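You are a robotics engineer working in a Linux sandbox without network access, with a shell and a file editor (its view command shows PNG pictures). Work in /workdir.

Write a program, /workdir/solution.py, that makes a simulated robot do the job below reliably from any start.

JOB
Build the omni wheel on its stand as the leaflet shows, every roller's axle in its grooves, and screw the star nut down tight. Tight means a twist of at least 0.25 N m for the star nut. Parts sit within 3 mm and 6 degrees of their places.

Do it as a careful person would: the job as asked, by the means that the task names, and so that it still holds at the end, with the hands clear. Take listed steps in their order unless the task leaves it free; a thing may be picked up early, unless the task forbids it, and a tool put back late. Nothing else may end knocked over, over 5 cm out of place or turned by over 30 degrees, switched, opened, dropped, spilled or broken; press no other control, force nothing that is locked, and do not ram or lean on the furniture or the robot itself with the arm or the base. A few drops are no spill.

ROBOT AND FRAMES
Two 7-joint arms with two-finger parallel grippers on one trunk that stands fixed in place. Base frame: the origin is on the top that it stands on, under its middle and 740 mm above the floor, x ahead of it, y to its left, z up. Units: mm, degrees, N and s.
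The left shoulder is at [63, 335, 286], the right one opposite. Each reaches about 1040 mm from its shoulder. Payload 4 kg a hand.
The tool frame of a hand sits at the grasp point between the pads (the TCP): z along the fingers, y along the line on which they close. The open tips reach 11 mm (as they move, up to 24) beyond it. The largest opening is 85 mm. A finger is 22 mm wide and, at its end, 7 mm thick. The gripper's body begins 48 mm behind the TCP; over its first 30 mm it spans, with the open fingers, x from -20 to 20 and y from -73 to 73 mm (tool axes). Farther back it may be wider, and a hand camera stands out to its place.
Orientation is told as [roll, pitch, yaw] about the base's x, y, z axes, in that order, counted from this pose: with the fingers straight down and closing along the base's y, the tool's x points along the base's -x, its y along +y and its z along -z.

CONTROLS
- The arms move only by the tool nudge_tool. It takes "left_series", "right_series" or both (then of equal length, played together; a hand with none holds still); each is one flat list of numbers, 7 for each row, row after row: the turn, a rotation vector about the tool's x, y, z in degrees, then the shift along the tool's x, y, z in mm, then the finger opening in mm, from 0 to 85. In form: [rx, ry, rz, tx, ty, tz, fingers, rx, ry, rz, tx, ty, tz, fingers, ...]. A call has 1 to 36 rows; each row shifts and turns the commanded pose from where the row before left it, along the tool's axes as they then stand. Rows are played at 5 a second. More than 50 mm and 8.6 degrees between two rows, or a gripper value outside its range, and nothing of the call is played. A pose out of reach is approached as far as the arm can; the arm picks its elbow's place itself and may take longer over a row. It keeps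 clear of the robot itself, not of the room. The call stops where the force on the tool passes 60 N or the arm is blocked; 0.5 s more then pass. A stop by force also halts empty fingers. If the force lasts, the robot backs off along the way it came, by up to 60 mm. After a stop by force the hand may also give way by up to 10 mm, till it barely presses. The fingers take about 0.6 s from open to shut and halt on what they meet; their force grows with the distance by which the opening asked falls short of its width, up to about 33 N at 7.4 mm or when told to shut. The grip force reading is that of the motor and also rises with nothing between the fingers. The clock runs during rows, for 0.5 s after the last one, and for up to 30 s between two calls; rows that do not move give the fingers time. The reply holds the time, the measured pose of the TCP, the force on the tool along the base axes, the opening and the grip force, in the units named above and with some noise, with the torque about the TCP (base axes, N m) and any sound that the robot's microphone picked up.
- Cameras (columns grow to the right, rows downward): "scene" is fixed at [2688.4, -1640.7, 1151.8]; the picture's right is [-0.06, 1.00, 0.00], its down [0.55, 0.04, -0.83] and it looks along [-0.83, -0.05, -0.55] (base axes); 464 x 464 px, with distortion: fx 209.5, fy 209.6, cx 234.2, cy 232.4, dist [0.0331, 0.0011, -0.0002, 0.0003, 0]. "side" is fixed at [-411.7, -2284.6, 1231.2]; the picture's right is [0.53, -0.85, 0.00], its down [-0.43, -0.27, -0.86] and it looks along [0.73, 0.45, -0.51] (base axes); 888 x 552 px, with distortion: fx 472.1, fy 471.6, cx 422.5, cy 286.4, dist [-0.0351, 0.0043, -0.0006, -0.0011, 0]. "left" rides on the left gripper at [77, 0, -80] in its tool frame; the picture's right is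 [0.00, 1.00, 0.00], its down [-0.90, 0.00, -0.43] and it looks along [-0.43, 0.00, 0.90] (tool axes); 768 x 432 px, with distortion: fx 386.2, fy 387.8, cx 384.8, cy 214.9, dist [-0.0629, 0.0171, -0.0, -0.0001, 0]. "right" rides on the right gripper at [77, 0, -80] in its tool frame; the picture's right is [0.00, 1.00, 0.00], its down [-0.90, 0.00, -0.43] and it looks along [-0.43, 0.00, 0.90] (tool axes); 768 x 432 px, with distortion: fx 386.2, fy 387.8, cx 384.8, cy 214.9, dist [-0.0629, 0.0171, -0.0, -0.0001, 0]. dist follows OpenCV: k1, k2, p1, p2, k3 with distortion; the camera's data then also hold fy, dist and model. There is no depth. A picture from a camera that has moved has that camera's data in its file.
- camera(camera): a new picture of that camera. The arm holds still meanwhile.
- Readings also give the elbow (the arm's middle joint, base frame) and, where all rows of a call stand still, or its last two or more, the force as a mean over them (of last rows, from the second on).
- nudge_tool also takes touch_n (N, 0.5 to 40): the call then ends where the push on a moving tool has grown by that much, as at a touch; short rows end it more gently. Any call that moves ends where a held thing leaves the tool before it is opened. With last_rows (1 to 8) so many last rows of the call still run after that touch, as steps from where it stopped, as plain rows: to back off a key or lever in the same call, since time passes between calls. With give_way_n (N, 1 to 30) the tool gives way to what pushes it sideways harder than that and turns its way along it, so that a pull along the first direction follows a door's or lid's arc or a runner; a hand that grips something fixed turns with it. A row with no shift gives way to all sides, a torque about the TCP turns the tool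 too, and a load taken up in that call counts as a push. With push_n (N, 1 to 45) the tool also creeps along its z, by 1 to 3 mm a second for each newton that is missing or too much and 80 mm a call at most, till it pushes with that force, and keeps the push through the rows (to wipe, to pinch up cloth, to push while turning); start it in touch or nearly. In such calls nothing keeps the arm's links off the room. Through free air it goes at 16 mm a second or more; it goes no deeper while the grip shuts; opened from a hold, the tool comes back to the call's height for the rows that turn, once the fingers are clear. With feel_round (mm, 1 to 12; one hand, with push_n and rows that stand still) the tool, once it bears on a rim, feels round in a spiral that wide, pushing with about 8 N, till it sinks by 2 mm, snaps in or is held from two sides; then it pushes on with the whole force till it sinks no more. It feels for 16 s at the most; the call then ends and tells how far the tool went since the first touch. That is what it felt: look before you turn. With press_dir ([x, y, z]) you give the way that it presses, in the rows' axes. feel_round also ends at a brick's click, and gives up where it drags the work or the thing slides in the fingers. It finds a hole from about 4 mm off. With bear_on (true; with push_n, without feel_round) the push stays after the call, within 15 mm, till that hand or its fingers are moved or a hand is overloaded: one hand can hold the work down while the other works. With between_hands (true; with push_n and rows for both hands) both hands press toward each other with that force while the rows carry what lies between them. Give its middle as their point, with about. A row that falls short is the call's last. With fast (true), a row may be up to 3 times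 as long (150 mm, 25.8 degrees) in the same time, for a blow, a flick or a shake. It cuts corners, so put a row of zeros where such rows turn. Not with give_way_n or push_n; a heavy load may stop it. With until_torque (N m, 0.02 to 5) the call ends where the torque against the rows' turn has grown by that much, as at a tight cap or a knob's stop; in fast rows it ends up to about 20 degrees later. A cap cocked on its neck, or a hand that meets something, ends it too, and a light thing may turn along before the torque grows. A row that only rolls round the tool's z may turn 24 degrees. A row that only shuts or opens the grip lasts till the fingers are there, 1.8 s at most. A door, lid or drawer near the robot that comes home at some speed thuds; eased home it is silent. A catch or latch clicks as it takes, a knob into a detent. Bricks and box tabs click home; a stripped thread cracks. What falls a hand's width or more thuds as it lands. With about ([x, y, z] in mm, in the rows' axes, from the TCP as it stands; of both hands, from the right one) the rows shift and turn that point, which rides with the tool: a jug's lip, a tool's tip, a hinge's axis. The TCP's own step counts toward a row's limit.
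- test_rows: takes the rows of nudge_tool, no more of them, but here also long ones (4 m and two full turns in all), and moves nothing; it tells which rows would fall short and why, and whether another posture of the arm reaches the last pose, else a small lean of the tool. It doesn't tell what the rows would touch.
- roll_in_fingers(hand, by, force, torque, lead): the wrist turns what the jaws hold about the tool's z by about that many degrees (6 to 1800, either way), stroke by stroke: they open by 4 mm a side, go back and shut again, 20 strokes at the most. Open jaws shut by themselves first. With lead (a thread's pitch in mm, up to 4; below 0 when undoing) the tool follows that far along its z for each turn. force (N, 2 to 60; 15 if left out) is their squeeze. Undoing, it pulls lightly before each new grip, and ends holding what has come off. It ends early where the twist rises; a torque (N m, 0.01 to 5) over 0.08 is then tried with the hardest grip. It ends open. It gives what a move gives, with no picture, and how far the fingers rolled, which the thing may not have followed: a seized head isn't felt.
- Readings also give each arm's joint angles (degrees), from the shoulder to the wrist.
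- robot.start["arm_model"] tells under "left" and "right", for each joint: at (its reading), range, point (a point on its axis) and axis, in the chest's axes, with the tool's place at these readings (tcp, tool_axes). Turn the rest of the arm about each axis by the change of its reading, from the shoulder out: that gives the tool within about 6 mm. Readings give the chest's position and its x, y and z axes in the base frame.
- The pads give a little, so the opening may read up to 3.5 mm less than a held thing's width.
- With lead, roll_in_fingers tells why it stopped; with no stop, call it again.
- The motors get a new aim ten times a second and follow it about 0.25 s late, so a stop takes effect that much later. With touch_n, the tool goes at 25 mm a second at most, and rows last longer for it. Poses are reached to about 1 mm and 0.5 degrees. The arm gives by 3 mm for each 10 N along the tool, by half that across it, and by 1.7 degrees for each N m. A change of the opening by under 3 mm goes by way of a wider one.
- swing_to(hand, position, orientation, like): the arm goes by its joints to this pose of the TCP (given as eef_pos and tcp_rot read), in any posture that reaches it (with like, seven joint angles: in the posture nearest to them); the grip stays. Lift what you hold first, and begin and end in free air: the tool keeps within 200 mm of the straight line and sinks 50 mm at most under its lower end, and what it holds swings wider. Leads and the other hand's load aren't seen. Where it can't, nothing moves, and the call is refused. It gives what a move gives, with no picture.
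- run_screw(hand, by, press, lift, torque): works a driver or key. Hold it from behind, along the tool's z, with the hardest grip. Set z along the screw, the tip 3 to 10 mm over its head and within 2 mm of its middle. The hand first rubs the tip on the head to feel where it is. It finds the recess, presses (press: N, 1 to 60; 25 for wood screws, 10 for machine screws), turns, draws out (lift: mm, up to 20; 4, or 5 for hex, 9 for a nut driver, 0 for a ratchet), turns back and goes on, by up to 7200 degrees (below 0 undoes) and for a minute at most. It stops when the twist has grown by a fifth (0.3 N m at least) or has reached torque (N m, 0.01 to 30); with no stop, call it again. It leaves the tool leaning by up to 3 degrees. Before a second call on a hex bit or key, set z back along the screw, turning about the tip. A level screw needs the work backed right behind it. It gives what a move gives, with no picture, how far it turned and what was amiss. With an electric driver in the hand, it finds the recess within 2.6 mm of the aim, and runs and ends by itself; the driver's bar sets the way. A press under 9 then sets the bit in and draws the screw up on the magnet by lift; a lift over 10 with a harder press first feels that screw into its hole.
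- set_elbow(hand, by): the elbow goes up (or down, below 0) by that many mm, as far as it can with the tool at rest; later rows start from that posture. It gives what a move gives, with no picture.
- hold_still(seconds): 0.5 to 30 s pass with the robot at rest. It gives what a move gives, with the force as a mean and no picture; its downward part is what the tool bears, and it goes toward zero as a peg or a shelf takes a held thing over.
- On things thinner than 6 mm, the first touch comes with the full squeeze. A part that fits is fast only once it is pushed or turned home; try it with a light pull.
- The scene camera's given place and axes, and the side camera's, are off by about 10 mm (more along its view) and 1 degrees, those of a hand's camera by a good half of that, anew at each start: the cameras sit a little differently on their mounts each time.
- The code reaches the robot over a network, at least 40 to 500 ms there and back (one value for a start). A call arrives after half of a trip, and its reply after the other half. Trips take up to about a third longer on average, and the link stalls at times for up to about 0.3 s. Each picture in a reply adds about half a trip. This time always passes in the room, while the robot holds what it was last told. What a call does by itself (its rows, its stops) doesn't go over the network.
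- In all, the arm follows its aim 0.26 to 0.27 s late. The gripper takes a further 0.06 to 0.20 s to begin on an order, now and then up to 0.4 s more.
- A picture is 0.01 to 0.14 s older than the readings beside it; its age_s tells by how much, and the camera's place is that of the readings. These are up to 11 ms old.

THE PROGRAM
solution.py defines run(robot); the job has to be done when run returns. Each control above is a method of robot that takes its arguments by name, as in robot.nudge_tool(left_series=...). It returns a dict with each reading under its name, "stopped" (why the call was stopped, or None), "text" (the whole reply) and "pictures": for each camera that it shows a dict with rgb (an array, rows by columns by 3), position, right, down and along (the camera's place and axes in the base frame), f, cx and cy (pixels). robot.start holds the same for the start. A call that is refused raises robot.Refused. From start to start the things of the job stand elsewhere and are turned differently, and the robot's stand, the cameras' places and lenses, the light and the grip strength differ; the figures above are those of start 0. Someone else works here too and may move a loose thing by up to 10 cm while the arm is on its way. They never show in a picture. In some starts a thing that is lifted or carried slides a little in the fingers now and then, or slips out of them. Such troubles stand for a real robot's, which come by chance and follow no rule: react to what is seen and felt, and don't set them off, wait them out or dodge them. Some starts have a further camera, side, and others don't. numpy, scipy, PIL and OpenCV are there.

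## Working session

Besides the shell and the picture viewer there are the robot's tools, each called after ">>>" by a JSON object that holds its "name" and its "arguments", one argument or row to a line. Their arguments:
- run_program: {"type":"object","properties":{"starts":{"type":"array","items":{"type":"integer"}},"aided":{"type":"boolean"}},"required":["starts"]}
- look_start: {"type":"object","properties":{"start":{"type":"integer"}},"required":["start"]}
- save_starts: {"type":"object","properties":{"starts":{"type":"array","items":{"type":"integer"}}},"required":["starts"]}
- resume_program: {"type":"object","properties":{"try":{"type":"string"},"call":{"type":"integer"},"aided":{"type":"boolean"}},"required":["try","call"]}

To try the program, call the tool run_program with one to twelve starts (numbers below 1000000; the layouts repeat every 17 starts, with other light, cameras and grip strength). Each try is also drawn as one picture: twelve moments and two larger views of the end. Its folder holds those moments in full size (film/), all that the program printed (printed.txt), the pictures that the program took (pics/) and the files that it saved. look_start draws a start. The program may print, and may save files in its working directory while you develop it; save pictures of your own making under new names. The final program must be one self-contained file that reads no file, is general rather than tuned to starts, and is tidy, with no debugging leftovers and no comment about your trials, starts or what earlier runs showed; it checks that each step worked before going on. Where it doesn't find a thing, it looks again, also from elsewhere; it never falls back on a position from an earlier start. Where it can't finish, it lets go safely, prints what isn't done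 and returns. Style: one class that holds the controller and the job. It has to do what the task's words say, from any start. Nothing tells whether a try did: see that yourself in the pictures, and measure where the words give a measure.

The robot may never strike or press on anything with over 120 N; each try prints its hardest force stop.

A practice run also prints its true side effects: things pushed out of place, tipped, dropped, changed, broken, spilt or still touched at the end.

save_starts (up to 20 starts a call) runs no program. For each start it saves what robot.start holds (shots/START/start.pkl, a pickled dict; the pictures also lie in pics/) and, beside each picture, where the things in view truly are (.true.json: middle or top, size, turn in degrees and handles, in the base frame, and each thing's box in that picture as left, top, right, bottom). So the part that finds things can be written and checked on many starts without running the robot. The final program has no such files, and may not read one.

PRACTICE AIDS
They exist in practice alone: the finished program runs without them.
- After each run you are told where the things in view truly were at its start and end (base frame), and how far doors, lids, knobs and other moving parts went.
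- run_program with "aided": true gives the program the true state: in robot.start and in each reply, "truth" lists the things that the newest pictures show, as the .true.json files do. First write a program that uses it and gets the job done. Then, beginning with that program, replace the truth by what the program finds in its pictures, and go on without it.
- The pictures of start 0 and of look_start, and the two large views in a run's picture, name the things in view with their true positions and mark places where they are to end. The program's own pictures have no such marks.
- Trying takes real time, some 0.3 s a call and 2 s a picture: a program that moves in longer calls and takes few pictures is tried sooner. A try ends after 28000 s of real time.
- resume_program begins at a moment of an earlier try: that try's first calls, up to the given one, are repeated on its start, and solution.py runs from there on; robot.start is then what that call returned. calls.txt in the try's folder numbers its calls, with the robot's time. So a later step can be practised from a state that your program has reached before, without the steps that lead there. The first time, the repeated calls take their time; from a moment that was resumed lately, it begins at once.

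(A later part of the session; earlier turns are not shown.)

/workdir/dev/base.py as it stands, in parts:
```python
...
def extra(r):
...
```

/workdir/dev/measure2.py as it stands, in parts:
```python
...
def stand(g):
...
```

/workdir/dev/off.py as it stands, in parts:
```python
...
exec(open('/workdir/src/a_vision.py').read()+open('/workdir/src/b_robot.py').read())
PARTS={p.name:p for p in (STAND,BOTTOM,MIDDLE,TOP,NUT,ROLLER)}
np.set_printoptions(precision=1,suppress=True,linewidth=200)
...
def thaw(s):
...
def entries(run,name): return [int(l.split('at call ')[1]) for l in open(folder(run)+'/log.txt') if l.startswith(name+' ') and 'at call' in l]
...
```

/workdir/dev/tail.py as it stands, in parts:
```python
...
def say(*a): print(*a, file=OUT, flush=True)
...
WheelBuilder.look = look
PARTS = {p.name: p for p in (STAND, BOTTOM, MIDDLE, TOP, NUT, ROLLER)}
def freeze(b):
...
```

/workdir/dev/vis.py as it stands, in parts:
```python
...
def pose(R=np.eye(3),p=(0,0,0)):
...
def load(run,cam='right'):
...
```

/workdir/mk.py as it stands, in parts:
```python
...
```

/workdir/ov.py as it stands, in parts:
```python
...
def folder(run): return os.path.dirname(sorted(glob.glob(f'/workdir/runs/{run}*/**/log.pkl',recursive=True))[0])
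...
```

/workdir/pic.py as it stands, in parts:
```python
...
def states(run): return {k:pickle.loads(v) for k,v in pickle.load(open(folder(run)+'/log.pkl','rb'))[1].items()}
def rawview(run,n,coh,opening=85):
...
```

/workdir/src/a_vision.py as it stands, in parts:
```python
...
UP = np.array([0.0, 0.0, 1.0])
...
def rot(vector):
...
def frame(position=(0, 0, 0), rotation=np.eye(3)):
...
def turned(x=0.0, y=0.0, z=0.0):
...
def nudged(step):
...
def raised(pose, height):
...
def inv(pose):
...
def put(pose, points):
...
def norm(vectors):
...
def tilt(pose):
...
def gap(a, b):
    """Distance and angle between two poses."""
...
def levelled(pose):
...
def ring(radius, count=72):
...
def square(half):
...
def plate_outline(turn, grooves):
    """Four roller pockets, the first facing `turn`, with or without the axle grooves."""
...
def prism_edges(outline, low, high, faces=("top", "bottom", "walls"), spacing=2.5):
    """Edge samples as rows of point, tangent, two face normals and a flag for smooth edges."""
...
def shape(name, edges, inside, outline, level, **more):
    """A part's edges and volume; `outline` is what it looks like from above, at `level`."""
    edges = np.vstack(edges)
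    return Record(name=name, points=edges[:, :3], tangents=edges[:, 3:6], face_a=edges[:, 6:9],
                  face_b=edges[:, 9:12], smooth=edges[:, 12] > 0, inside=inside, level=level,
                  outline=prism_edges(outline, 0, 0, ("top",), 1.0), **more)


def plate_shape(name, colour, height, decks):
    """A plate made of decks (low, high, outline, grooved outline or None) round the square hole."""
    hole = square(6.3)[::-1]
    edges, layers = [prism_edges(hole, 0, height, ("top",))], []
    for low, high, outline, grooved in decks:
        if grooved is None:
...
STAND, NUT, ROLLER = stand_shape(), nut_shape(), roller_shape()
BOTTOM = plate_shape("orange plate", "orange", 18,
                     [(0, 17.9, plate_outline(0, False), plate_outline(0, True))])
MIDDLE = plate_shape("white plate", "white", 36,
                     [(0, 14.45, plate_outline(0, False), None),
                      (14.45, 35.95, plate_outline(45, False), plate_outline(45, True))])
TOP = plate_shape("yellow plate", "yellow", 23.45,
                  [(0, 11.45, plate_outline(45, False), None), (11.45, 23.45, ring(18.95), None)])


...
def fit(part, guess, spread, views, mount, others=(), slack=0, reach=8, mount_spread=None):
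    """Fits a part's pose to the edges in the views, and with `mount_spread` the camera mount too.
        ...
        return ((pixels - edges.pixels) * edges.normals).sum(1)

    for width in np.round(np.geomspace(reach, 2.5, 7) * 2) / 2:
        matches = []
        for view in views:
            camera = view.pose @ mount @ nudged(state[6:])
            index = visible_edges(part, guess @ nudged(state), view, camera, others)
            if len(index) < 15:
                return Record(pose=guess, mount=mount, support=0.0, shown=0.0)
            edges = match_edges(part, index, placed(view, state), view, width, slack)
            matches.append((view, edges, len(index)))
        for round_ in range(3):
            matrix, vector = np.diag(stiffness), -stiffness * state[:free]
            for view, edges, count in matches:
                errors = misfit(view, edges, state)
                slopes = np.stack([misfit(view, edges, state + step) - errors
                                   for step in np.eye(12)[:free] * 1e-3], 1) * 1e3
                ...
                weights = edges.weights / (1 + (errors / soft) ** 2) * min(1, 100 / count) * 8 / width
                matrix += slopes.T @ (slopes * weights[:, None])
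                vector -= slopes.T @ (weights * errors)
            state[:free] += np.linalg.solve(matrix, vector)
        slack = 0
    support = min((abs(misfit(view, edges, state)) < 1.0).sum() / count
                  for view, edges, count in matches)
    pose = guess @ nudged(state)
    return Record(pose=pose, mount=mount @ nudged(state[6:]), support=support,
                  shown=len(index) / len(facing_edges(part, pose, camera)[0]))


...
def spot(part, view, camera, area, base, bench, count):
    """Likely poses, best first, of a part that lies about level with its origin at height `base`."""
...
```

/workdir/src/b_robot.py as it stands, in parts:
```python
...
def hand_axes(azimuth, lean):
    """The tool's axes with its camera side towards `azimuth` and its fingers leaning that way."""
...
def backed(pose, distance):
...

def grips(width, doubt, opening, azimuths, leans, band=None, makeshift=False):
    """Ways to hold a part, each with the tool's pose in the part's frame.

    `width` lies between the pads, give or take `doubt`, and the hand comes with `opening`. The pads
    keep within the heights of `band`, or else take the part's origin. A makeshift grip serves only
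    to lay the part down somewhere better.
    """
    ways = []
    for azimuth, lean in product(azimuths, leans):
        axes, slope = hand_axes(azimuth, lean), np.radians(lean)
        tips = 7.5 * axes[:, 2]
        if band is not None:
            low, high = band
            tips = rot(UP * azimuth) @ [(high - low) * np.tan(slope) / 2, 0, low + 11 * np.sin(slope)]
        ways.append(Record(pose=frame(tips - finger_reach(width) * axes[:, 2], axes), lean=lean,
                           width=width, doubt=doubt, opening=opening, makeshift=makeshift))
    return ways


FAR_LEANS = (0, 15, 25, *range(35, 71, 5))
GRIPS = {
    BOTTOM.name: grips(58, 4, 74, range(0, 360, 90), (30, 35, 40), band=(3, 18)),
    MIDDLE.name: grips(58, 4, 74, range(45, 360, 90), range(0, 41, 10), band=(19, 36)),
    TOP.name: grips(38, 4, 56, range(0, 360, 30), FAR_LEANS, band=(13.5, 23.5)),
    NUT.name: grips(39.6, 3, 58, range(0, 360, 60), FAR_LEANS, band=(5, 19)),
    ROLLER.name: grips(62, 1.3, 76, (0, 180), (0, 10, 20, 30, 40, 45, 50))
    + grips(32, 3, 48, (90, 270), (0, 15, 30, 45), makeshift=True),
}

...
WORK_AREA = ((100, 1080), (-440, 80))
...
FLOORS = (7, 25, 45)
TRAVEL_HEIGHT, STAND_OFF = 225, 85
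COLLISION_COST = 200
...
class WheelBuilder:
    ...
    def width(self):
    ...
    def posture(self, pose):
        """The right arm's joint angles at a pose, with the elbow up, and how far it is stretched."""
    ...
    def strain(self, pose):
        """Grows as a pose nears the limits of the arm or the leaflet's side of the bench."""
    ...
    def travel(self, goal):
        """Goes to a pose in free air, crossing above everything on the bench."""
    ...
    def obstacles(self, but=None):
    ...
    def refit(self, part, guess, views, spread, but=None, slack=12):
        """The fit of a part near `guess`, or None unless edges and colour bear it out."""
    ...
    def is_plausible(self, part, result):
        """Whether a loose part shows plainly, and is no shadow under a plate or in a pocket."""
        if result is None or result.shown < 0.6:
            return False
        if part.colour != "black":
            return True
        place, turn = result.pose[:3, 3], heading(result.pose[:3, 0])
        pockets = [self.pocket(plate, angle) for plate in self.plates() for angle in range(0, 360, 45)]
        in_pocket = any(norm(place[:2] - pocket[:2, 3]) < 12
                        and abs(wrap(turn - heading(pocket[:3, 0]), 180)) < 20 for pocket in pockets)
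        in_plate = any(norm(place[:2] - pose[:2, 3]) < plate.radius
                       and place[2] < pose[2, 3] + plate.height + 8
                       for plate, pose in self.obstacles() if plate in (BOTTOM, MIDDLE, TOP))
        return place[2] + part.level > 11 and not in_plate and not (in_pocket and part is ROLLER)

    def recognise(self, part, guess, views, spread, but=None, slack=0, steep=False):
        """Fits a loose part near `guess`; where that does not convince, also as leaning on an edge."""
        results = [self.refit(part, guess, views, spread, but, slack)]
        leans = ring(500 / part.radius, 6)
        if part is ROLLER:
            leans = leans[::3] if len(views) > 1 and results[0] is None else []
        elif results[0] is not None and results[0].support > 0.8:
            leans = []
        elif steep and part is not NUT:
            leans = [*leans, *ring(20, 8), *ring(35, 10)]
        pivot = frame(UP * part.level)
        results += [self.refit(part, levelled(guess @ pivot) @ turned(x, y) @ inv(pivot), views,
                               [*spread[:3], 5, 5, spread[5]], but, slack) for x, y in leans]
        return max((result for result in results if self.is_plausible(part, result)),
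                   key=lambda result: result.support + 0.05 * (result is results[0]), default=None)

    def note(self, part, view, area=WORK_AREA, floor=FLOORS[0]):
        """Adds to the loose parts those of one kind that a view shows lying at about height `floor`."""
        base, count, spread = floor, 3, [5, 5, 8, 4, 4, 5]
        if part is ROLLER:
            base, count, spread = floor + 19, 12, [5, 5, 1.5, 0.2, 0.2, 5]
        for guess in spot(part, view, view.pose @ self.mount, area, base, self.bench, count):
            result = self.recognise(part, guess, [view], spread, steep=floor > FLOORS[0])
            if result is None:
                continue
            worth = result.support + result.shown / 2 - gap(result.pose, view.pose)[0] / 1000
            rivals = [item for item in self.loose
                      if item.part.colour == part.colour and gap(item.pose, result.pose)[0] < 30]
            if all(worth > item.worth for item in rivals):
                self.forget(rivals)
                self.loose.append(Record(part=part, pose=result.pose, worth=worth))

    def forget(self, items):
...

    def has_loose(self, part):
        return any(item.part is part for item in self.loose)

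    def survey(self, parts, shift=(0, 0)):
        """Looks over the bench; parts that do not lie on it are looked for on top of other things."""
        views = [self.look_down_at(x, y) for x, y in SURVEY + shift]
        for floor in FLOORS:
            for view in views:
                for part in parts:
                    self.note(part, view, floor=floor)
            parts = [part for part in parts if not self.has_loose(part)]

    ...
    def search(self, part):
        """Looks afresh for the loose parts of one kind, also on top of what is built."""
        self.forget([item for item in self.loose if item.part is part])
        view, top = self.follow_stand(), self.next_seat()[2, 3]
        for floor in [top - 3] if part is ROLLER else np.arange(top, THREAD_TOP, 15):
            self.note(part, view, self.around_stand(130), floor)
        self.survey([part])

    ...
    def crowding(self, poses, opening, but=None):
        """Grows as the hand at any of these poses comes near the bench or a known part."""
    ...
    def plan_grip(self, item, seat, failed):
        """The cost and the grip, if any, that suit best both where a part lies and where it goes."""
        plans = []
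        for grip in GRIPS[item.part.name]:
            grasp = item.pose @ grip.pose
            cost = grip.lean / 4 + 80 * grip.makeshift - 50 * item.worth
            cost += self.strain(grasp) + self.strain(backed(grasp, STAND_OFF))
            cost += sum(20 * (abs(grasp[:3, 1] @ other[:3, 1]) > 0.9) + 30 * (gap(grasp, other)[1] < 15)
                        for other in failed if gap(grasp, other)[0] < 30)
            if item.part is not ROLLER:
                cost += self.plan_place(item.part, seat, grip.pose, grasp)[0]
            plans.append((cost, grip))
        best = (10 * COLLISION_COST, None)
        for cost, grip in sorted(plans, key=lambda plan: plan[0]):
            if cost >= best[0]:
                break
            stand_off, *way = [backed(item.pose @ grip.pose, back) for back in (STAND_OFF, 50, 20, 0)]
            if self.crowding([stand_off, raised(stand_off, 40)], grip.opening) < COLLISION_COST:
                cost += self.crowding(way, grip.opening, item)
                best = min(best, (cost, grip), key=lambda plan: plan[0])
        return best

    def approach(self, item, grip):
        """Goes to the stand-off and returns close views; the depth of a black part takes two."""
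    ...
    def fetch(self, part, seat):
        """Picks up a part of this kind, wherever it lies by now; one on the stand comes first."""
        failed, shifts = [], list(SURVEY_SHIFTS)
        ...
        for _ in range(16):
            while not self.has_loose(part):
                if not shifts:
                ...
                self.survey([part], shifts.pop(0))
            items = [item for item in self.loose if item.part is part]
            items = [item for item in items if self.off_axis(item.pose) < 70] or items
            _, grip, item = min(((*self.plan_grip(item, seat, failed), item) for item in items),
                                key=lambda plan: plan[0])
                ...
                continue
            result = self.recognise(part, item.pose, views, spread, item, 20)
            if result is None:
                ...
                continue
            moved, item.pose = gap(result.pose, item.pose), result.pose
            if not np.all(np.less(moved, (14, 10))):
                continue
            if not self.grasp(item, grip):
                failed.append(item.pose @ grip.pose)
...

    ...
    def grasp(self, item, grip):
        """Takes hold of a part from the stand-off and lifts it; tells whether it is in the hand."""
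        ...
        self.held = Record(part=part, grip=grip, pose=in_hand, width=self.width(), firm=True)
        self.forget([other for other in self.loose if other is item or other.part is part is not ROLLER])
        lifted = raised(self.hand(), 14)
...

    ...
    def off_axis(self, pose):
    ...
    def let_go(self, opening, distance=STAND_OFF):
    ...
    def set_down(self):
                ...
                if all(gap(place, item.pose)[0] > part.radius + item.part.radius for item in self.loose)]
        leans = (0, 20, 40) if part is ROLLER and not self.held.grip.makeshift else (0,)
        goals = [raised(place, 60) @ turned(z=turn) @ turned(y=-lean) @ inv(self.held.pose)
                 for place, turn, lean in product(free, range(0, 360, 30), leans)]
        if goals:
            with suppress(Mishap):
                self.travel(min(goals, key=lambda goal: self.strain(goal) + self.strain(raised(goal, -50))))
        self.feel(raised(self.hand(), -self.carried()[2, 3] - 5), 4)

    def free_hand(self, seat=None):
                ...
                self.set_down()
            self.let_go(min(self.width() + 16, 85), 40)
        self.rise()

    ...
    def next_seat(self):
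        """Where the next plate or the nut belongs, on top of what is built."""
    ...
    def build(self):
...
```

View /workdir/view/a.png

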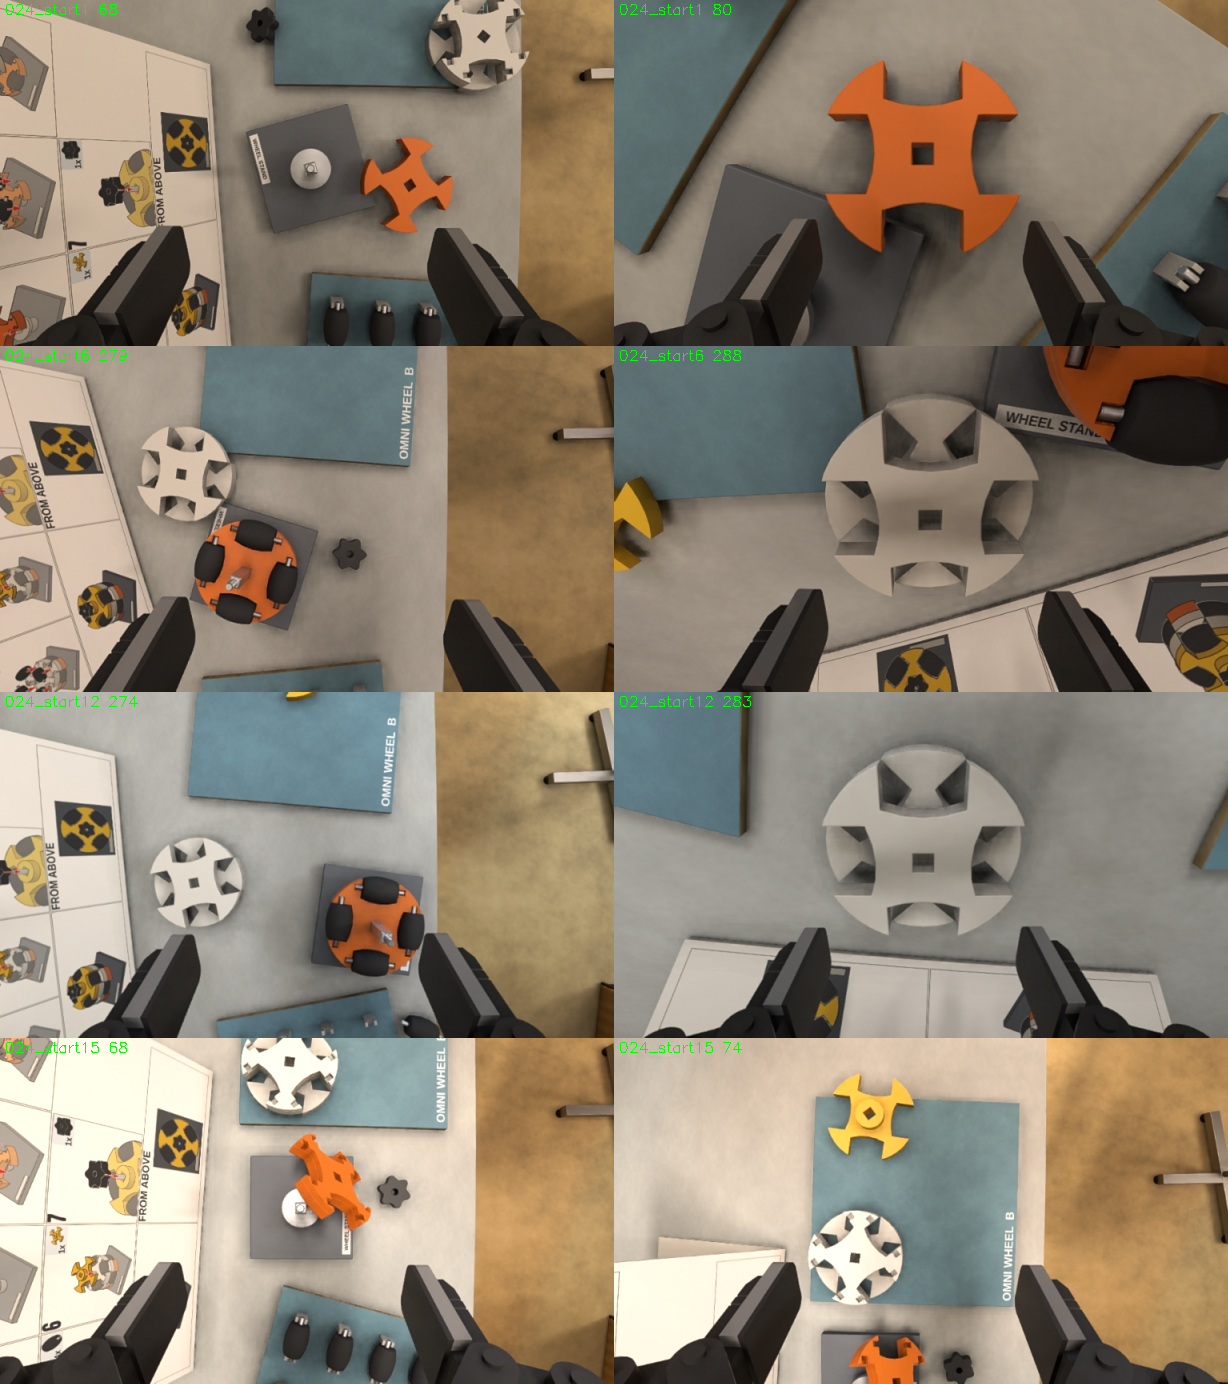

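```bash
cd /workdir; cp src/a_vision.py dev/a_vision_v4.py; cp src/b_robot.py dev/b_robot_v4.py
cat > dev/o12.py <<'EOF'
from off import *
import glob
TW={BOTTOM.name: plate_shape("orange plate","orange",18,[(0,17.9,plate_outline(0,False),None)]),
    MIDDLE.name: plate_shape("white plate","white",36,[(0,21.5,plate_outline(0,False),None),(21.5,35.95,plate_outline(45,False),None)]),
    TOP.name: plate_shape("yellow plate","yellow",23.45,[(0,12,ring(18.95),None),(12,23.45,plate_outline(45,False),None)])}
def go(run,lo=0,hi=10**6):
    L,S=pickle.load(open(folder(run)+'/log.pkl','rb')); b=thaw(pickle.loads(S[max(S)])); best={}
    for e in L:
        if e['part'] in TW and lo<=e['n']<=hi and e['spread'] in ([5,5,8,4,4,5],[6,6,6,5,5,6],[5,5,8,5,5,5],[6,6,6,5,5,6]) and e['support']>0.5:
            k=(e['n'],e['part'])
            if k not in best or e['support']>best[k]['support']: best[k]=e
    out=[]
    for (n,name),e in best.items():
        v=rawview(run,n,b.camera_on_hand,e['opening']); p=PARTS[name]; t=TW[name]
        oth=[(PARTS[o],q) for o,q in e['others']]
        r=fit(t,e['pose']@frame(UP*(p.level-t.level)),e['spread'],[v],e['mount'],oth,0,4)
        out.append(f"{name[0]}{n}{'c' if e['spread'][0]==6 else ''} {e['support']:.2f}/{r.support:.2f}")
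    print(run,' '.join(out),flush=True)
if sys.argv[1]=='up':
    for f in sorted(glob.glob('runs/023*')): go(f[5:])
else:
    for r,lo,hi in (('024_start1',54,90),('024_start11',54,95),('024_start16',81,120),('024_start8',54,95),('024_start6',265,330),('024_start12',258,300)): go(r,lo,hi)
EOF
(python3 dev/o12.py up > /tmp/up.txt 2>&1 &) ; python3 dev/o12.py down; sleep 20; cat /tmp/up.txt
```

```text
024_start1 o68 0.82/0.96 o71 0.74/0.89 o80c 0.77/0.94
024_start11 o69 0.77/0.91 o72 0.74/0.93 o75 0.72/0.86 o81c 0.76/0.92
024_start16 o100 0.77/0.95 o103 0.78/0.93 o109c 0.76/0.92
024_start8 o70 0.75/0.93 o73 0.82/0.96 o79c 0.78/0.97
024_start6 w282 0.62/0.92 w291c 0.56/0.88 w295 0.62/0.94 w304c 0.55/0.85 w308 0.74/0.86 w311 0.69/0.00 w317c 0.56/0.90 w321 0.55/0.93 w324 0.65/0.00
024_start12 w277 0.70/0.84 w286c 0.57/0.83 w290 0.68/0.82 w299c 0.58/0.88
023_start51 o30 0.90/0.89 w30 0.88/0.66 o33 0.88/0.86 w33 0.92/0.74 y33 0.85/0.79 o39c 0.96/0.95 w195c 0.96/0.72 y332c 0.99/0.96
023_start52 o32 0.98/0.97 w32 0.92/0.72 w35 0.88/0.80 y35 0.84/0.78 o38 0.99/0.95 o41c 0.96/0.95 w195c 0.95/0.66 w225 0.87/0.72 w234c 0.94/0.68 y372c 0.96/0.89
023_start53 o30 0.97/0.96 w30 0.87/0.64 w33 0.92/0.70 y33 0.93/0.86 o36 1.00/0.96 o39c 0.95/0.94 w194c 0.97/0.67 w218 0.88/0.69 w221 0.87/0.66 w227c 0.96/0.67 y358c 0.94/0.90
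023_start55 o30 0.92/0.89 w30 0.88/0.70 o33 0.86/0.83 w33 0.88/0.75 y33 0.83/0.77 o39c 0.93/0.92 w202c 0.95/0.70 y343c 0.92/0.88
023_start57 o30 0.92/0.90 w30 0.85/0.67 o33 0.83/0.83 w33 0.88/0.73 y33 0.85/0.77 o39c 0.93/0.91 w190c 0.92/0.65 y318c 0.92/0.85
023_start58 o30 0.97/0.94 w30 0.90/0.62 y30 0.86/0.79 w33 0.85/0.73 y33 0.89/0.84 o36 0.92/0.92 o39c 0.97/0.94 w199c 0.96/0.67 y336c 0.95/0.90
023_start59 o30 0.96/0.93 w30 0.95/0.66 o33 0.91/0.88 w33 0.89/0.71 y33 0.93/0.87 o39c 0.97/0.96 w211c 0.96/0.70 y360c 0.99/0.95
023_start60 o30 0.95/0.93 w30 0.88/0.73 o33 0.93/0.92 w33 0.88/0.81 y33 0.94/0.91 o39c 0.96/0.94 w202c 0.97/0.70 y361c 0.97/0.89
023_start62 o30 0.95/0.92 w30 0.88/0.60 o33 0.93/0.92 w33 0.85/0.64 y33 0.93/0.88 o39c 0.98/0.97 w190c 0.96/0.69 y353c 0.99/0.93 y383 0.88/0.80 y389c 0.94/0.90
023_start64 o30 0.93/0.92 w30 0.85/0.60 o33 0.89/0.90 w33 0.86/0.66 y33 0.90/0.86 o39c 0.98/0.95 w195c 0.94/0.65 y329c 0.95/0.87
023_start66 o32 0.87/0.85 w32 0.83/0.59 o35 0.85/0.85 w35 0.89/0.72 y35 0.82/0.75 o41c 0.93/0.92 w191c 0.92/0.64 y366c 0.97/0.91
023_start67 o30 0.97/0.95 w30 0.88/0.61 o33 0.93/0.89 w33 0.92/0.78 y33 0.90/0.82 o39c 0.97/0.95 w190c 0.95/0.68 y318c 0.97/0.90
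```

```bash
cd /workdir; python3 - <<'EOF'
import re
def sub(path, pairs):
    s=open(path).read()
    for a,b in pairs:
        assert s.count(a)==1,(s.count(a),a)
        s=s.replace(a,b)
    open(path,'w').write(s)
sub('src/a_vision.py',[
('''    """A part's edges and volume; `outline` is what it looks like from above, at `level`."""
    edges = np.vstack(edges)
    return Record(name=name, points=edges[:, :3], tangents=edges[:, 3:6], face_a=edges[:, 6:9],
                  face_b=edges[:, 9:12], smooth=edges[:, 12] > 0, inside=inside, level=level,
                  outline=prism_edges(outline, 0, 0, ("top",), 1.0), **more)


def plate_shape(name, colour, height, decks):
    """A plate made of decks (low, high, outline, grooved outline or None) round the square hole."""
    hole = square(6.3)[::-1]
''','''    """A part's edges and volume; `outline` is what it looks like from above, at `level`."""
    edges = np.vstack(edges)
    return Record(name=name, kind=name.replace("overturned ", ""), points=edges[:, :3],
                  tangents=edges[:, 3:6], face_a=edges[:, 6:9], face_b=edges[:, 9:12],
                  smooth=edges[:, 12] > 0, inside=inside, level=level,
                  outline=prism_edges(outline, 0, 0, ("top",), 1.0), **more)


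def plate_shape(name, colour, decks):
    """A plate made of decks (low, high, outline, grooved outline or None) round the square hole."""
    hole, height = square(6.3)[::-1], decks[-1][1]
'''),
('''BOTTOM = plate_shape("orange plate", "orange", 18,
                     [(0, 17.9, plate_outline(0, False), plate_outline(0, True))])
MIDDLE = plate_shape("white plate", "white", 36,
                     [(0, 14.45, plate_outline(0, False), None),
                      (14.45, 35.95, plate_outline(45, False), plate_outline(45, True))])
TOP = plate_shape("yellow plate", "yellow", 23.45,
                  [(0, 11.45, plate_outline(45, False), None), (11.45, 23.45, ring(18.95), None)])
''','''CROSS, SALTIRE, HUB = plate_outline(0, False), plate_outline(45, False), ring(18.95)
BOTTOM = plate_shape("orange plate", "orange", [(0, 18, CROSS, plate_outline(0, True))])
MIDDLE = plate_shape("white plate", "white",
                     [(0, 14.45, CROSS, None), (14.45, 36, SALTIRE, plate_outline(45, True))])
TOP = plate_shape("yellow plate", "yellow", [(0, 11.45, SALTIRE, None), (11.45, 23.45, HUB, None)])
OVERTURNED = [plate_shape(f"overturned {plate.name}", plate.colour, decks) for plate, decks in (
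    (BOTTOM, [(0, 18, CROSS, None)]),
    (MIDDLE, [(0, 21.55, CROSS, None), (21.55, 36, SALTIRE, None)]),
    (TOP, [(0, 12, HUB, None), (12, 23.45, SALTIRE, None)]))]
'''),
('''                return Record(pose=guess, mount=mount, support=0.0, shown=0.0)''','''                return Record(part=part, pose=guess, mount=mount, support=0.0, shown=0.0)'''),
('''    return Record(pose=pose, mount=mount @ nudged(state[6:]), support=support,''','''    return Record(part=part, pose=pose, mount=mount @ nudged(state[6:]), support=support,'''),
])
sub('src/b_robot.py',[
('''def grips(width, doubt, opening, azimuths, leans, band=None, makeshift=False):
    """Ways to hold a part, each with the tool's pose in the part's frame.

    `width` lies between the pads, give or take `doubt`, and the hand comes with `opening`. The pads
    keep within the heights of `band`, or else take the part's origin. A makeshift grip serves only
    to lay the part down somewhere better.
    """''','''def grips(width, doubt, opening, azimuths, leans, band=None, rests=None, makeshift=False):
    """Ways to hold a part, each with the tool's pose in the part's frame.

    `width` lies between the pads, give or take `doubt`, and the hand comes with `opening`. The pads
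    keep within the heights of `band`, or else take the part's origin. The hand lays the part down
    at the lean it was taken with, or at one of `rests`; a makeshift grip serves for nothing else.
    """'''),
('''                           width=width, doubt=doubt, opening=opening, makeshift=makeshift))''',
 '''                           width=width, doubt=doubt, opening=opening, rests=rests or [lean],
                           makeshift=makeshift))'''),
('''FAR_LEANS = (0, 15, 25, *range(35, 71, 5))
''','''FAR_LEANS = (0, 15, 25, *range(35, 71, 5))
# An overturned plate is stood on its rim, tipped so far that it sinks on to its underside.
TIP_OVER = dict(rests=[-60], makeshift=True)
'''),
('''    ROLLER.name: grips(62, 1.3, 76, (0, 180), (0, 10, 20, 30, 40, 45, 50))
    + grips(32, 3, 48, (90, 270), (0, 15, 30, 45), makeshift=True),
''','''    ROLLER.name: grips(62, 1.3, 76, (0, 180), (0, 10, 20, 30, 40, 45, 50), rests=[0, 20, 40])
    + grips(32, 3, 48, (90, 270), (0, 15, 30, 45), makeshift=True),
    OVERTURNED[0].name: grips(59, 5, 74, range(0, 360, 90), (50, 55), band=(3, 18), **TIP_OVER),
    OVERTURNED[1].name: grips(59, 5, 74, range(45, 360, 90), (60, 65), band=(23, 36), **TIP_OVER),
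    OVERTURNED[2].name: grips(59, 5, 74, range(45, 360, 90), (50, 60), band=(9, 23.5), **TIP_OVER),
'''),
('''                       for plate, pose in self.obstacles() if plate in (BOTTOM, MIDDLE, TOP))''',
 '''                       for plate, pose in self.obstacles() if "plate" in plate.kind)'''),
('''    def recognise(self, part, guess, views, spread, but=None, slack=0, steep=False):
        """Fits a loose part near `guess`; where that does not convince, also as leaning on an edge."""''',
'''    def fit_loose(self, part, guess, views, spread, but=None, slack=0, steep=False):
        """Fits a loose part near `guess`; where that does not convince, also as leaning on an edge."""'''),
('''    def note(self, part, view, area=WORK_AREA, floor=FLOORS[0]):''',
'''    def recognise(self, part, guess, views, spread, **options):
        """Fits a loose part either way up; it counts as overturned only where that fits clearly better."""
        results = [self.fit_loose(side, guess @ frame(UP * (part.level - side.level)), views, spread, **options)
                   for side in (BOTTOM, MIDDLE, TOP, NUT, ROLLER, *OVERTURNED) if side.kind == part.kind]
        return max(filter(None, results), default=None,
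                   key=lambda result: result.support - 0.08 * ("overturned" in result.part.name))

    def note(self, part, view, area=WORK_AREA, floor=FLOORS[0]):'''),
('''                self.loose.append(Record(part=part, pose=result.pose, worth=worth))''','''                self.loose.append(Record(part=result.part, pose=result.pose, worth=worth))'''),
('''    def has_loose(self, part):
        return any(item.part is part for item in self.loose)
''','''    def lying(self, part):
        return [item for item in self.loose if item.part.kind == part.kind]
'''),
('''            parts = [part for part in parts if not self.has_loose(part)]''','''            parts = [part for part in parts if not self.lying(part)]'''),
('''        self.forget([item for item in self.loose if item.part is part])
        view, top''','''        self.forget(self.lying(part))
        view, top'''),
('''            if item.part is not ROLLER:
                cost += self.plan_place''','''            if item.part is not ROLLER and not grip.makeshift:
                cost += self.plan_place'''),
('''            while not self.has_loose(part):''','''            while not self.lying(part):'''),
('''            items = [item for item in self.loose if item.part is part]
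            items = [item for item in items if self.off_axis(item.pose) < 70] or items
''','''            items = [item for item in self.lying(part) if self.off_axis(item.pose) < 70] or self.lying(part)
'''),
('''            result = self.recognise(part, item.pose, views, spread, item, 20)''','''            result = self.recognise(item.part, item.pose, views, spread, but=item, slack=20)'''),
('''            moved, item.pose = gap(result.pose, item.pose), result.pose
            if not np.all(np.less(moved, (14, 10))):
                continue
''','''            as_planned = result.part is item.part and np.all(np.less(gap(result.pose, item.pose), (14, 10)))
            item.part, item.pose = result.part, result.pose
            if not as_planned:
                continue
'''),
('''        self.forget([other for other in self.loose if other is item or other.part is part is not ROLLER])''',
 '''        self.forget([item] if part is ROLLER else self.lying(part))'''),
('''        leans = (0, 20, 40) if part is ROLLER and not self.held.grip.makeshift else (0,)
        goals = [raised(place, 60) @ turned(z=turn) @ turned(y=-lean) @ inv(self.held.pose)
                 for place, turn, lean in product(free, range(0, 360, 30), leans)]
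        if goals:
            with suppress(Mishap):
                self.travel(min(goals, key=lambda goal: self.strain(goal) + self.strain(raised(goal, -50))))
''','''        goals = [raised(place, 95) @ frame(rotation=hand_axes(azimuth, lean))
                 for place, azimuth, lean in product(free, range(0, 360, 15), self.held.grip.rests)]

        def cost(goal):
            way = [raised(goal, -35), backed(raised(goal, -35), STAND_OFF), goal]
            return sum(map(self.strain, way)) + self.crowding(way[:2], self.width())

        if goals:
            with suppress(Mishap):
                self.travel(min(goals, key=cost))
'''),
('''            self.let_go(min(self.width() + 16, 85), 40)''','''            self.let_go(min(self.width() + 16, 85))'''),
])
EOF
cat > dev/o13.py <<'EOF'
from off import *
rng=np.random.default_rng(0)
for run,call in (('023_start51',None),('023_start55',None),('023_start60',None),('023_start64',None)):
    S=states(run)
    for k,(part,tw) in enumerate(zip((BOTTOM,MIDDLE,TOP),OVERTURNED)):
        c=entries(run,'thread_on')[k]; b=thaw({**S[c],'held':None}); b.held=None
        b.reading={'right_grip_width':59}
        # set-down
        free=[p for p in b.vacant if all(gap(p,i.pose)[0]>part.radius+i.part.radius for i in b.loose)]
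        def cost(goal):
            way=[raised(goal,-35),backed(raised(goal,-35),STAND_OFF),goal]
            return sum(map(b.strain,way))+b.crowding(way[:2],59)
        goals=[raised(p,95)@frame(rotation=hand_axes(a,-60)) for p in free for a in range(0,360,15)]
        g=min(goals,key=cost)
        costs=[]
        for _ in range(24):
            r=rng.uniform(125,220); a=rng.uniform(0,2*np.pi); xy=b.stand[:2,3]+r*np.array([np.cos(a),np.sin(a)])
            if xy[1]>-40 or xy[1]<-370 or any(norm(xy-i.pose[:2,3])<61+i.part.radius for i in b.loose): continue
            item=Record(part=tw,pose=frame([*xy,0],rot([0,0,rng.uniform(0,90)])),worth=0)
            cc,gr=b.plan_grip(item,None,[]); costs.append(int(cc))
        print(run,part.name,b.stand[:2,3],'down',round(cost(g)),g[:3,3],g[:3,2],b.posture(raised(g,-35))[0].round(),'picks',sorted(costs),flush=True)
EOF
sed -i 's/^PARTS={p.name:p for p in (STAND,BOTTOM,MIDDLE,TOP,NUT,ROLLER)}/PARTS={p.name:p for p in (STAND,BOTTOM,MIDDLE,TOP,NUT,ROLLER,*OVERTURNED)}/' dev/off.py
sed -i 's/^PARTS = {p.name: p for p in (STAND, BOTTOM, MIDDLE, TOP, NUT, ROLLER)}/PARTS = {p.name: p for p in (STAND, BOTTOM, MIDDLE, TOP, NUT, ROLLER, *OVERTURNED)}/' dev/tail.py
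time python3 dev/o13.py
```

```text
023_start51 orange plate [ 510. -138.] down 0 [ 666.5 -272.3  105.4] [ 0.1  0.9 -0.5] [-19.  68.   0.  66. -59.  78. -45.] picks [92, 92, 92, 97, 145, 422]
023_start51 white plate [ 510. -138.] down 0 [ 666.5 -272.3  105.4] [ 0.1 -0.9 -0.5] [30. 72.  0. 55. 54. 87. 48.] picks [95, 98, 104, 111, 114, 130, 143, 204, 294, 322, 325, 511, 526, 740, 896, 2000]
023_start51 yellow plate [ 510. -138.] down 0 [ 666.5 -272.3  105.4] [ 0.1 -0.9 -0.5] [30. 72.  0. 55. 54. 87. 48.] picks [92, 92, 92, 96, 102, 104, 106, 148, 357, 368, 497, 544, 672]
023_start55 orange plate [ 490.6 -139.1] down 0 [ 676.7 -312.9  104.5] [ 0.1  0.9 -0.5] [-22.  71.   0.  58. -56.  84. -48.] picks [92, 92, 93, 93, 97, 104, 308, 421]
023_start55 white plate [ 490.6 -139.1] down 0 [ 676.7 -312.9  104.5] [ 0.2 -0.9 -0.5] [27. 70.  0. 61. 57. 82. 47.] picks [95, 95, 95, 95, 95, 99, 112, 119, 120, 123, 143, 167, 242, 270, 314, 321, 374, 595, 2000]
023_start55 yellow plate [ 490.6 -139.1] down 0 [ 676.7 -312.9  104.5] [ 0.2 -0.9 -0.5] [27. 70.  0. 61. 57. 82. 47.] picks [92, 92, 94, 94, 95, 104, 105, 109, 111, 117, 117, 125, 135, 163, 201, 203, 426, 981]
023_start60 orange plate [514.8 -91.4] down 0 [ 710.2 -311.4  104.6] [ 0.3  0.8 -0.5] [-22.  67.   0.  68. -65.  72. -48.] picks [92, 92, 98, 105, 122, 246]
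023_start60 white plate [514.8 -91.4] down 0 [ 710.2 -311.4  104.6] [ 0.2 -0.8 -0.5] [26. 73.  0. 53. 58. 83. 52.] picks [95, 96, 101, 104, 130, 130, 134, 139, 140, 156, 167, 205, 356, 844]
023_start60 yellow plate [514.8 -91.4] down 0 [ 710.2 -311.4  104.6] [ 0.2 -0.8 -0.5] [26. 73.  0. 53. 58. 83. 52.] picks [92, 96, 97, 98, 99, 99, 101, 104, 105, 105, 113, 114, 120, 135, 235, 247, 379, 1142]
023_start64 orange plate [ 506.  -213.6] down 0 [ 738.9 -284.6  105.9] [ 0.2  0.8 -0.5] [-19.  71.   0.  58. -64.  74. -54.] picks [92, 92, 122, 160, 263, 383, 430, 432, 508]
023_start64 white plate [ 506.  -213.6] down 0 [ 738.9 -284.6  105.9] [ 0.2  0.8 -0.5] [-19.  71.   0.  58. -64.  74. -54.] picks [95, 95, 97, 103, 114, 120, 121, 127, 146, 148, 152, 161, 191, 236, 240, 243, 268, 282, 429, 519, 733, 1310]
023_start64 yellow plate [ 506.  -213.6] down 0 [ 738.9 -284.6  105.9] [ 0.2  0.8 -0.5] [-19.  71.   0.  58. -64.  74. -54.] picks [92, 92, 92, 92, 94, 95, 98, 101, 104, 108, 110, 116, 116, 118, 120, 124, 130, 134, 295, 504, 914, 2000]
real	0m24.463s
user	0m24.182s
sys	0m0.095s
```

```bash
cd /workdir; cat > dev/o14.py <<'EOF'
from off import *
rng=np.random.default_rng(0)
base=dict(GRIPS); extra={}
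for tw,az,band,ls in zip(OVERTURNED,(0,45,45),((3,18),(23,36),(9,23.5)),((-30,),(-35,-45),(-30,-40))):
    extra[tw.name]=grips(59,5,74,range(az,360,90),ls,band=band,makeshift=True)
    for g in extra[tw.name]: g.pose=raised(g.pose,22*abs(np.sin(np.radians(g.lean)))); g.lean=abs(g.lean)
A=[]
for run in ('023_start51','023_start55','023_start60','023_start64','023_start57','023_start58'):
    S=states(run)
    for k,(part,tw) in enumerate(zip((BOTTOM,MIDDLE,TOP),OVERTURNED)):
        c=entries(run,'thread_on')[k]; b=thaw({**S[c],'held':None}); b.held=None
        for _ in range(16):
            r=rng.uniform(125,220); a=rng.uniform(0,2*np.pi); xy=b.stand[:2,3]+r*np.array([np.cos(a),np.sin(a)])
            if xy[1]>-40 or xy[1]<-370 or xy[0]<380 or any(norm(xy-i.pose[:2,3])<61+i.part.radius for i in b.loose): continue
            item=Record(part=tw,pose=frame([*xy,0],rot([0,0,rng.uniform(0,90)])),worth=0)
            row=[]
            for G in (base,extra):
                GRIPS[tw.name]=G[tw.name]; cc,gr=b.plan_grip(item,None,[]); row.append(int(cc))
                if G is base: why=(round(b.strain(item.pose@gr.pose)),b.posture(item.pose@gr.pose)[0][4:].round(),round(b.posture(item.pose@gr.pose)[1])) if gr else None
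            A.append(row)
            if row[0]>250: print(k,xy-b.stand[:2,3],xy,row,why)
A=np.array(A); print(len(A),(A[:,0]<250).mean(),(A[:,1]<250).mean(),(A.min(1)<250).mean())
EOF
python3 dev/o14.py
```

```text
0 [90.7 89.9] [600.7 -48.1] [422, 344] (44, array([  74.,   52., -141.]), 528)
1 [ 131.5 -109.5] [ 641.6 -247.5] [536, 141] (252, array([-126.,   57.,  176.]), 389)
1 [-129.1  -86.9] [ 381.  -224.9] [341, 88] (17, array([ -78.,   61., -165.]), 320)
1 [159.1  92.8] [669.2 -45.2] [2000, 561] None
1 [-117.   -64.6] [ 393.1 -202.6] [352, 385] (35, array([ -88.,   63., -160.]), 303)
2 [174.4 -85.5] [ 684.4 -223.6] [362, 87] (159, array([-115.,   39.,  158.]), 451)
2 [ 82.8 -95.5] [ 592.8 -233.5] [1300, 87] (225, array([-123.,   47.,  174.]), 366)
2 [ 167.5 -138.6] [ 677.5 -276.7] [649, 130] (308, array([-134.,   40.,  168.]), 413)
2 [206.6  53.7] [716.6 -84.3] [2000, 740] None
2 [180.5  32.5] [ 690.5 -105.5] [2000, 147] None
1 [  90.5 -102.9] [ 581. -242.] [327, 125] (149, array([-110.,   59.,  178.]), 375)
1 [103.8 -97.4] [ 594.4 -236.5] [1336, 88] (0, array([-42., 101., 139.]), 682)
2 [-105.4   81.7] [385.2 -57.4] [621, 283] (147, array([  42.,   70., -155.]), 519)
2 [144.9 -88.6] [ 635.5 -227.7] [337, 87] (0, array([-40.,  93., 134.]), 684)
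2 [119.3  56.4] [609.9 -82.6] [277, 99] (0, array([-42.,  90., 131.]), 685)
1 [  82.9 -173. ] [ 597.6 -264.4] [405, 149] (190, array([-117.,   67., -176.]), 369)
2 [171.7  26.1] [686.4 -65.3] [437, 87] (78, array([-100.,   38.,  143.]), 507)
0 [ -6.6 170.1] [499.4 -43.5] [673, 239] (339, array([134.,  51., 179.]), 336)
1 [162.9 -99.1] [ 668.8 -312.8] [507, 145] (5, array([  74.,   65., -145.]), 551)
1 [-55.5 112.5] [ 450.5 -101.1] [263, 89] (30, array([  60.,   69., -160.]), 483)
2 [ 19.9 150.9] [525.9 -62.7] [875, 381] (235, array([  39.,   86., -140.]), 642)
2 [100.7 -98.2] [ 606.6 -311.9] [438, 87] (212, array([-121.,   47.,  173.]), 373)
2 [ 41.4 122.8] [547.4 -90.9] [582, 216] (133, array([  39.,   88., -140.]), 653)
2 [105.8  96.5] [ 611.8 -117.2] [2000, 141] None
1 [140.1 -25.2] [ 638.4 -145.9] [802, 234] (3, array([  65.,   71., -141.]), 585)
1 [-115.6   51. ] [382.7 -69.7] [1263, 338] (349, array([  39.,   84., -157.]), 557)
1 [  35.8 -217. ] [ 534.1 -337.6] [533, 88] (0, array([-33., 103., 150.]), 659)
0 [136.  -67.3] [ 626.5 -151.5] [859, 95] (413, array([-145.,   44.,  175.]), 381)
0 [139.8 -68.4] [ 630.3 -152.6] [652, 95] (312, array([-134.,   43.,  171.]), 397)
1 [211.4  33.8] [701.9 -50.3] [275, 88] (104, array([-106.,   49.,  150.]), 521)
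2 [160.3 -30.1] [ 650.7 -114.3] [395, 87] (177, array([-118.,   40.,  159.]), 444)
2 [211.3  41. ] [701.7 -43.1] [385, 87] (87, array([  60.,   61., -120.]), 638)
2 [ 124.7 -150. ] [ 615.1 -234.1] [684, 87] (334, array([-136.,   47.,  176.]), 363)
113 0.7079646017699115 0.9380530973451328 0.9380530973451328
```

```bash
cd /workdir; cat > dev/sub.py <<'EOF'
def sub(path, pairs):
    s=open(path).read()
    for a,b in pairs:
        assert s.count(a)==1,(s.count(a),a)
        s=s.replace(a,b)
    open(path,'w').write(s)
EOF
python3 - <<'EOF'
import sys; sys.path.insert(0,'dev')
from sub import sub
sub('src/b_robot.py',[
('''            tips = rot(UP * azimuth) @ [(high - low) * np.tan(slope) / 2, 0, low + 11 * np.sin(slope)]''',
 '''            tips = rot(UP * azimuth) @ [(high - low) * np.tan(slope) / 2, 0, low + 11 * abs(np.sin(slope))]'''),
('rests=[-60]','rests=[80]'),
('range(0, 360, 90), (50, 55), band','range(0, 360, 90), (-30, -35), band'),
('(60, 65), band','(-40, -45), band'),
('(50, 60), band','(-30, -40), band'),
('grips(59, 5, 74, range(0','grips(58, 4, 74, range(0'),
('[1].name: grips(59, 5','[1].name: grips(58, 4'),
('[2].name: grips(59, 5','[2].name: grips(58, 4'),
('cost = grip.lean / 4','cost = abs(grip.lean) / 4'),
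('TRAVEL_HEIGHT, STAND_OFF = 225, 85','TRAVEL_HEIGHT, STAND_OFF, RETREAT = 225, 85, 110'),
('backed(raised(goal, -35), STAND_OFF), goal]','backed(raised(goal, -35), RETREAT), goal]'),
('self.let_go(min(self.width() + 16, 85))','self.let_go(min(self.width() + 16, 85), RETREAT)'),
])
EOF
sed -i 's/hand_axes(a,-60)/hand_axes(a,80)/; s/backed(raised(goal,-35),STAND_OFF)/backed(raised(goal,-35),RETREAT)/; s/for _ in range(24)/for _ in range(6)/' dev/o13.py; python3 dev/o13.py
cat > dev/o15.py <<'EOF'
from off import *
run='024_start15'; S=states(run); b=thaw(S[68])
for n in (64,68,71,74,80,83):
    v=rawview(run,n,b.camera_on_hand)
    for floor in (25,45):
        g=spot(BOTTOM,v,v.pose@b.mount,WORK_AREA,floor,b.bench,3); t=time.time()
        for guess in g:
            pivot=frame(UP*18)
            R=[b.refit(BOTTOM,levelled(guess@pivot)@turned(z=tz)@turned(x,y)@inv(pivot),[v],[5,5,8,5,5,5],None,sl) for x,y in ring(55,12) for tz,sl in ((0,0),(0,15),(30,15),(60,15))]
            print(n,floor,guess[:2,3],[(i%4,put(r.pose,UP*9),round(tilt(r.pose)),round(r.support,2)) for i,r in enumerate(R) if r],round(time.time()-t,1))
EOF
python3 dev/o15.py
```

```text
023_start51 orange plate [ 510. -138.] down 4 [ 666.5 -272.3  105.4] [ 0.1  1.  -0.2] [-23.  80.   0.  58. -71.  94. 140.] picks [87, 87]
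023_start51 white plate [ 510. -138.] down 4 [ 666.5 -272.3  105.4] [ 0.1  1.  -0.2] [-23.  80.   0.  58. -71.  94. 140.] picks [90, 90, 90, 90, 90]
023_start51 yellow plate [ 510. -138.] down 4 [ 666.5 -272.3  105.4] [ 0.1  1.  -0.2] [-23.  80.   0.  58. -71.  94. 140.] picks [87, 87, 99, 295]
023_start55 orange plate [ 490.6 -139.1] down 22 [ 676.7 -312.9  104.5] [ 0.3  0.9 -0.2] [-27.  76.   0.  71. -78.  86. 148.] picks [87, 87]
023_start55 white plate [ 490.6 -139.1] down 22 [ 676.7 -312.9  104.5] [ 0.3  0.9 -0.2] [-27.  76.   0.  71. -78.  86. 148.] picks [90, 90, 90, 90, 106]
023_start55 yellow plate [ 490.6 -139.1] down 22 [ 676.7 -312.9  104.5] [ 0.3  0.9 -0.2] [-27.  76.   0.  71. -78.  86. 148.] picks [87, 87, 87, 87, 87]
023_start60 orange plate [514.8 -91.4] down 22 [ 710.2 -311.4  104.6] [ 0.3  0.9 -0.2] [-26.  79.   0.  61. -78.  87. 141.] picks [87]
023_start60 white plate [514.8 -91.4] down 22 [ 710.2 -311.4  104.6] [ 0.3  0.9 -0.2] [-26.  79.   0.  61. -78.  87. 141.] picks [90, 90, 90, 90, 207]
023_start60 yellow plate [514.8 -91.4] down 22 [ 710.2 -311.4  104.6] [ 0.3  0.9 -0.2] [-26.  79.   0.  61. -78.  87. 141.] picks [87, 87, 87]
023_start64 orange plate [ 506.  -213.6] down 25 [ 738.9 -284.6  105.9] [ 0.3  0.9 -0.2] [-22.  82.   0.  51. -78.  88. 134.] picks [87]
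023_start64 white plate [ 506.  -213.6] down 25 [ 738.9 -284.6  105.9] [ 0.3  0.9 -0.2] [-22.  82.   0.  51. -78.  88. 134.] picks [90, 90, 90, 253]
023_start64 yellow plate [ 506.  -213.6] down 25 [ 738.9 -284.6  105.9] [ 0.3  0.9 -0.2] [-22.  82.   0.  51. -78.  88. 134.] picks [87, 87, 126, 191]
71 25 [ 538. -180.] [(1, array([ 541. , -173.5,   69.8]), 58, np.float64(0.94)), (0, array([ 537.1, -173.2,   51.8]), 57, np.float64(0.6)), (1, array([ 541. , -173.5,   69.8]), 58, np.float64(0.93))] 12.6
71 45 [ 540. -172.] [(1, array([ 541. , -173.6,   70.3]), 58, np.float64(0.93))] 12.2
71 45 [ 512. -142.] [] 23.7
80 25 [ 548. -172.] [(0, array([ 541.6, -170.4,   56.3]), 57, np.float64(0.64)), (1, array([ 541.1, -173.6,   69.6]), 58, np.float64(0.92))] 13.3
80 45 [ 540. -172.] [(1, array([ 541.2, -173.7,   70.1]), 58, np.float64(0.92))] 11.9
80 45 [ 512. -142.] [] 22.7
```

```bash
cd /workdir; python3 - <<'EOF'
import sys; sys.path.insert(0,'dev')
from sub import sub
sub('src/b_robot.py',[
('''            leans = [*leans, *ring(20, 8), *ring(35, 10)]''','''            leans, slack = [*leans, *ring(20, 8), *ring(35, 10), *ring(55, 12)], 15'''),
])
EOF
cat > dev/e7.py <<'EOF'
# stress test: every plate is overturned before it is wanted
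import random
def main(b):
    rnd = random.Random(int(abs(b.reading['right_eef_pos'][0]*10)))
    def truth():
        t = b.robot.camera(camera='scene').get('truth', []); t = t['things'] if isinstance(t, dict) else t
        say('TRUTH', [(x['centre'], x.get('tilt')) for x in t if 'wheel plate' in x['name']])
    flip = {BOTTOM.name: GRIPS[OVERTURNED[0].name], MIDDLE.name: GRIPS[OVERTURNED[1].name],
            TOP.name: grips(58, 4, 74, range(45, 360, 90), (-30, -20, 0), band=(1.5, 12), rests=[80], makeshift=True)}
    def overturn(part):
        keep = GRIPS[part.name]; GRIPS[part.name] = flip[part.name]
        try:
            item = b.lying(part)[0]; _, grip = b.plan_grip(item, None, [])
            if grip is None or b.strain(item.pose @ grip.pose) > 400:
                GRIPS[part.name] = keep; b.fetch(part, b.next_seat()); b.free_hand(); b.survey([part]); GRIPS[part.name] = flip[part.name]
                item = b.lying(part)[0]; _, grip = b.plan_grip(item, None, [])
            r = b.recognise(part, item.pose, b.approach(item, grip), [6, 6, 6, 5, 5, 6], but=item, slack=20)
            item.pose = r.pose
            if b.grasp(item, grip):
                vacant = b.vacant
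                for _ in range(200):
                    xy = b.stand[:2, 3] + rnd.uniform(135, 200) * ring(1, 72)[rnd.randrange(72)]
                    if xy[0] > 450 and -320 < xy[1] < -80 and all(norm(xy - i.pose[:2, 3]) > 85 + i.part.radius for i in b.loose):
                        b.vacant = [frame([*xy, 8])]; break
                b.free_hand(); b.vacant = vacant
            say(f"!! OVERTURNED {part.name} (call {N[0]})"); truth()
        except Exception: say(traceback.format_exc()); b.free_hand()
        GRIPS[part.name] = keep
        b.search(part)
    _add = WheelBuilder.add_plate
    def add_plate(self, part):
        overturn(part)
        _free = WheelBuilder.free_hand
        def free_hand(self, *a): _free(self, *a); say('!! put down', N[0]); truth()
        WheelBuilder.free_hand = free_hand
        try: _add(self, part)
        finally: WheelBuilder.free_hand = _free
    WheelBuilder.add_plate = add_plate
    if SHORT: WheelBuilder.add_rollers = lambda self, t: None; WheelBuilder.add_nut = WheelBuilder.tighten_nut = lambda self: None
    b.build()
SHORT = True
EOF
python3 mk.py dev dev/e7.py
```

```text
(no output)
```

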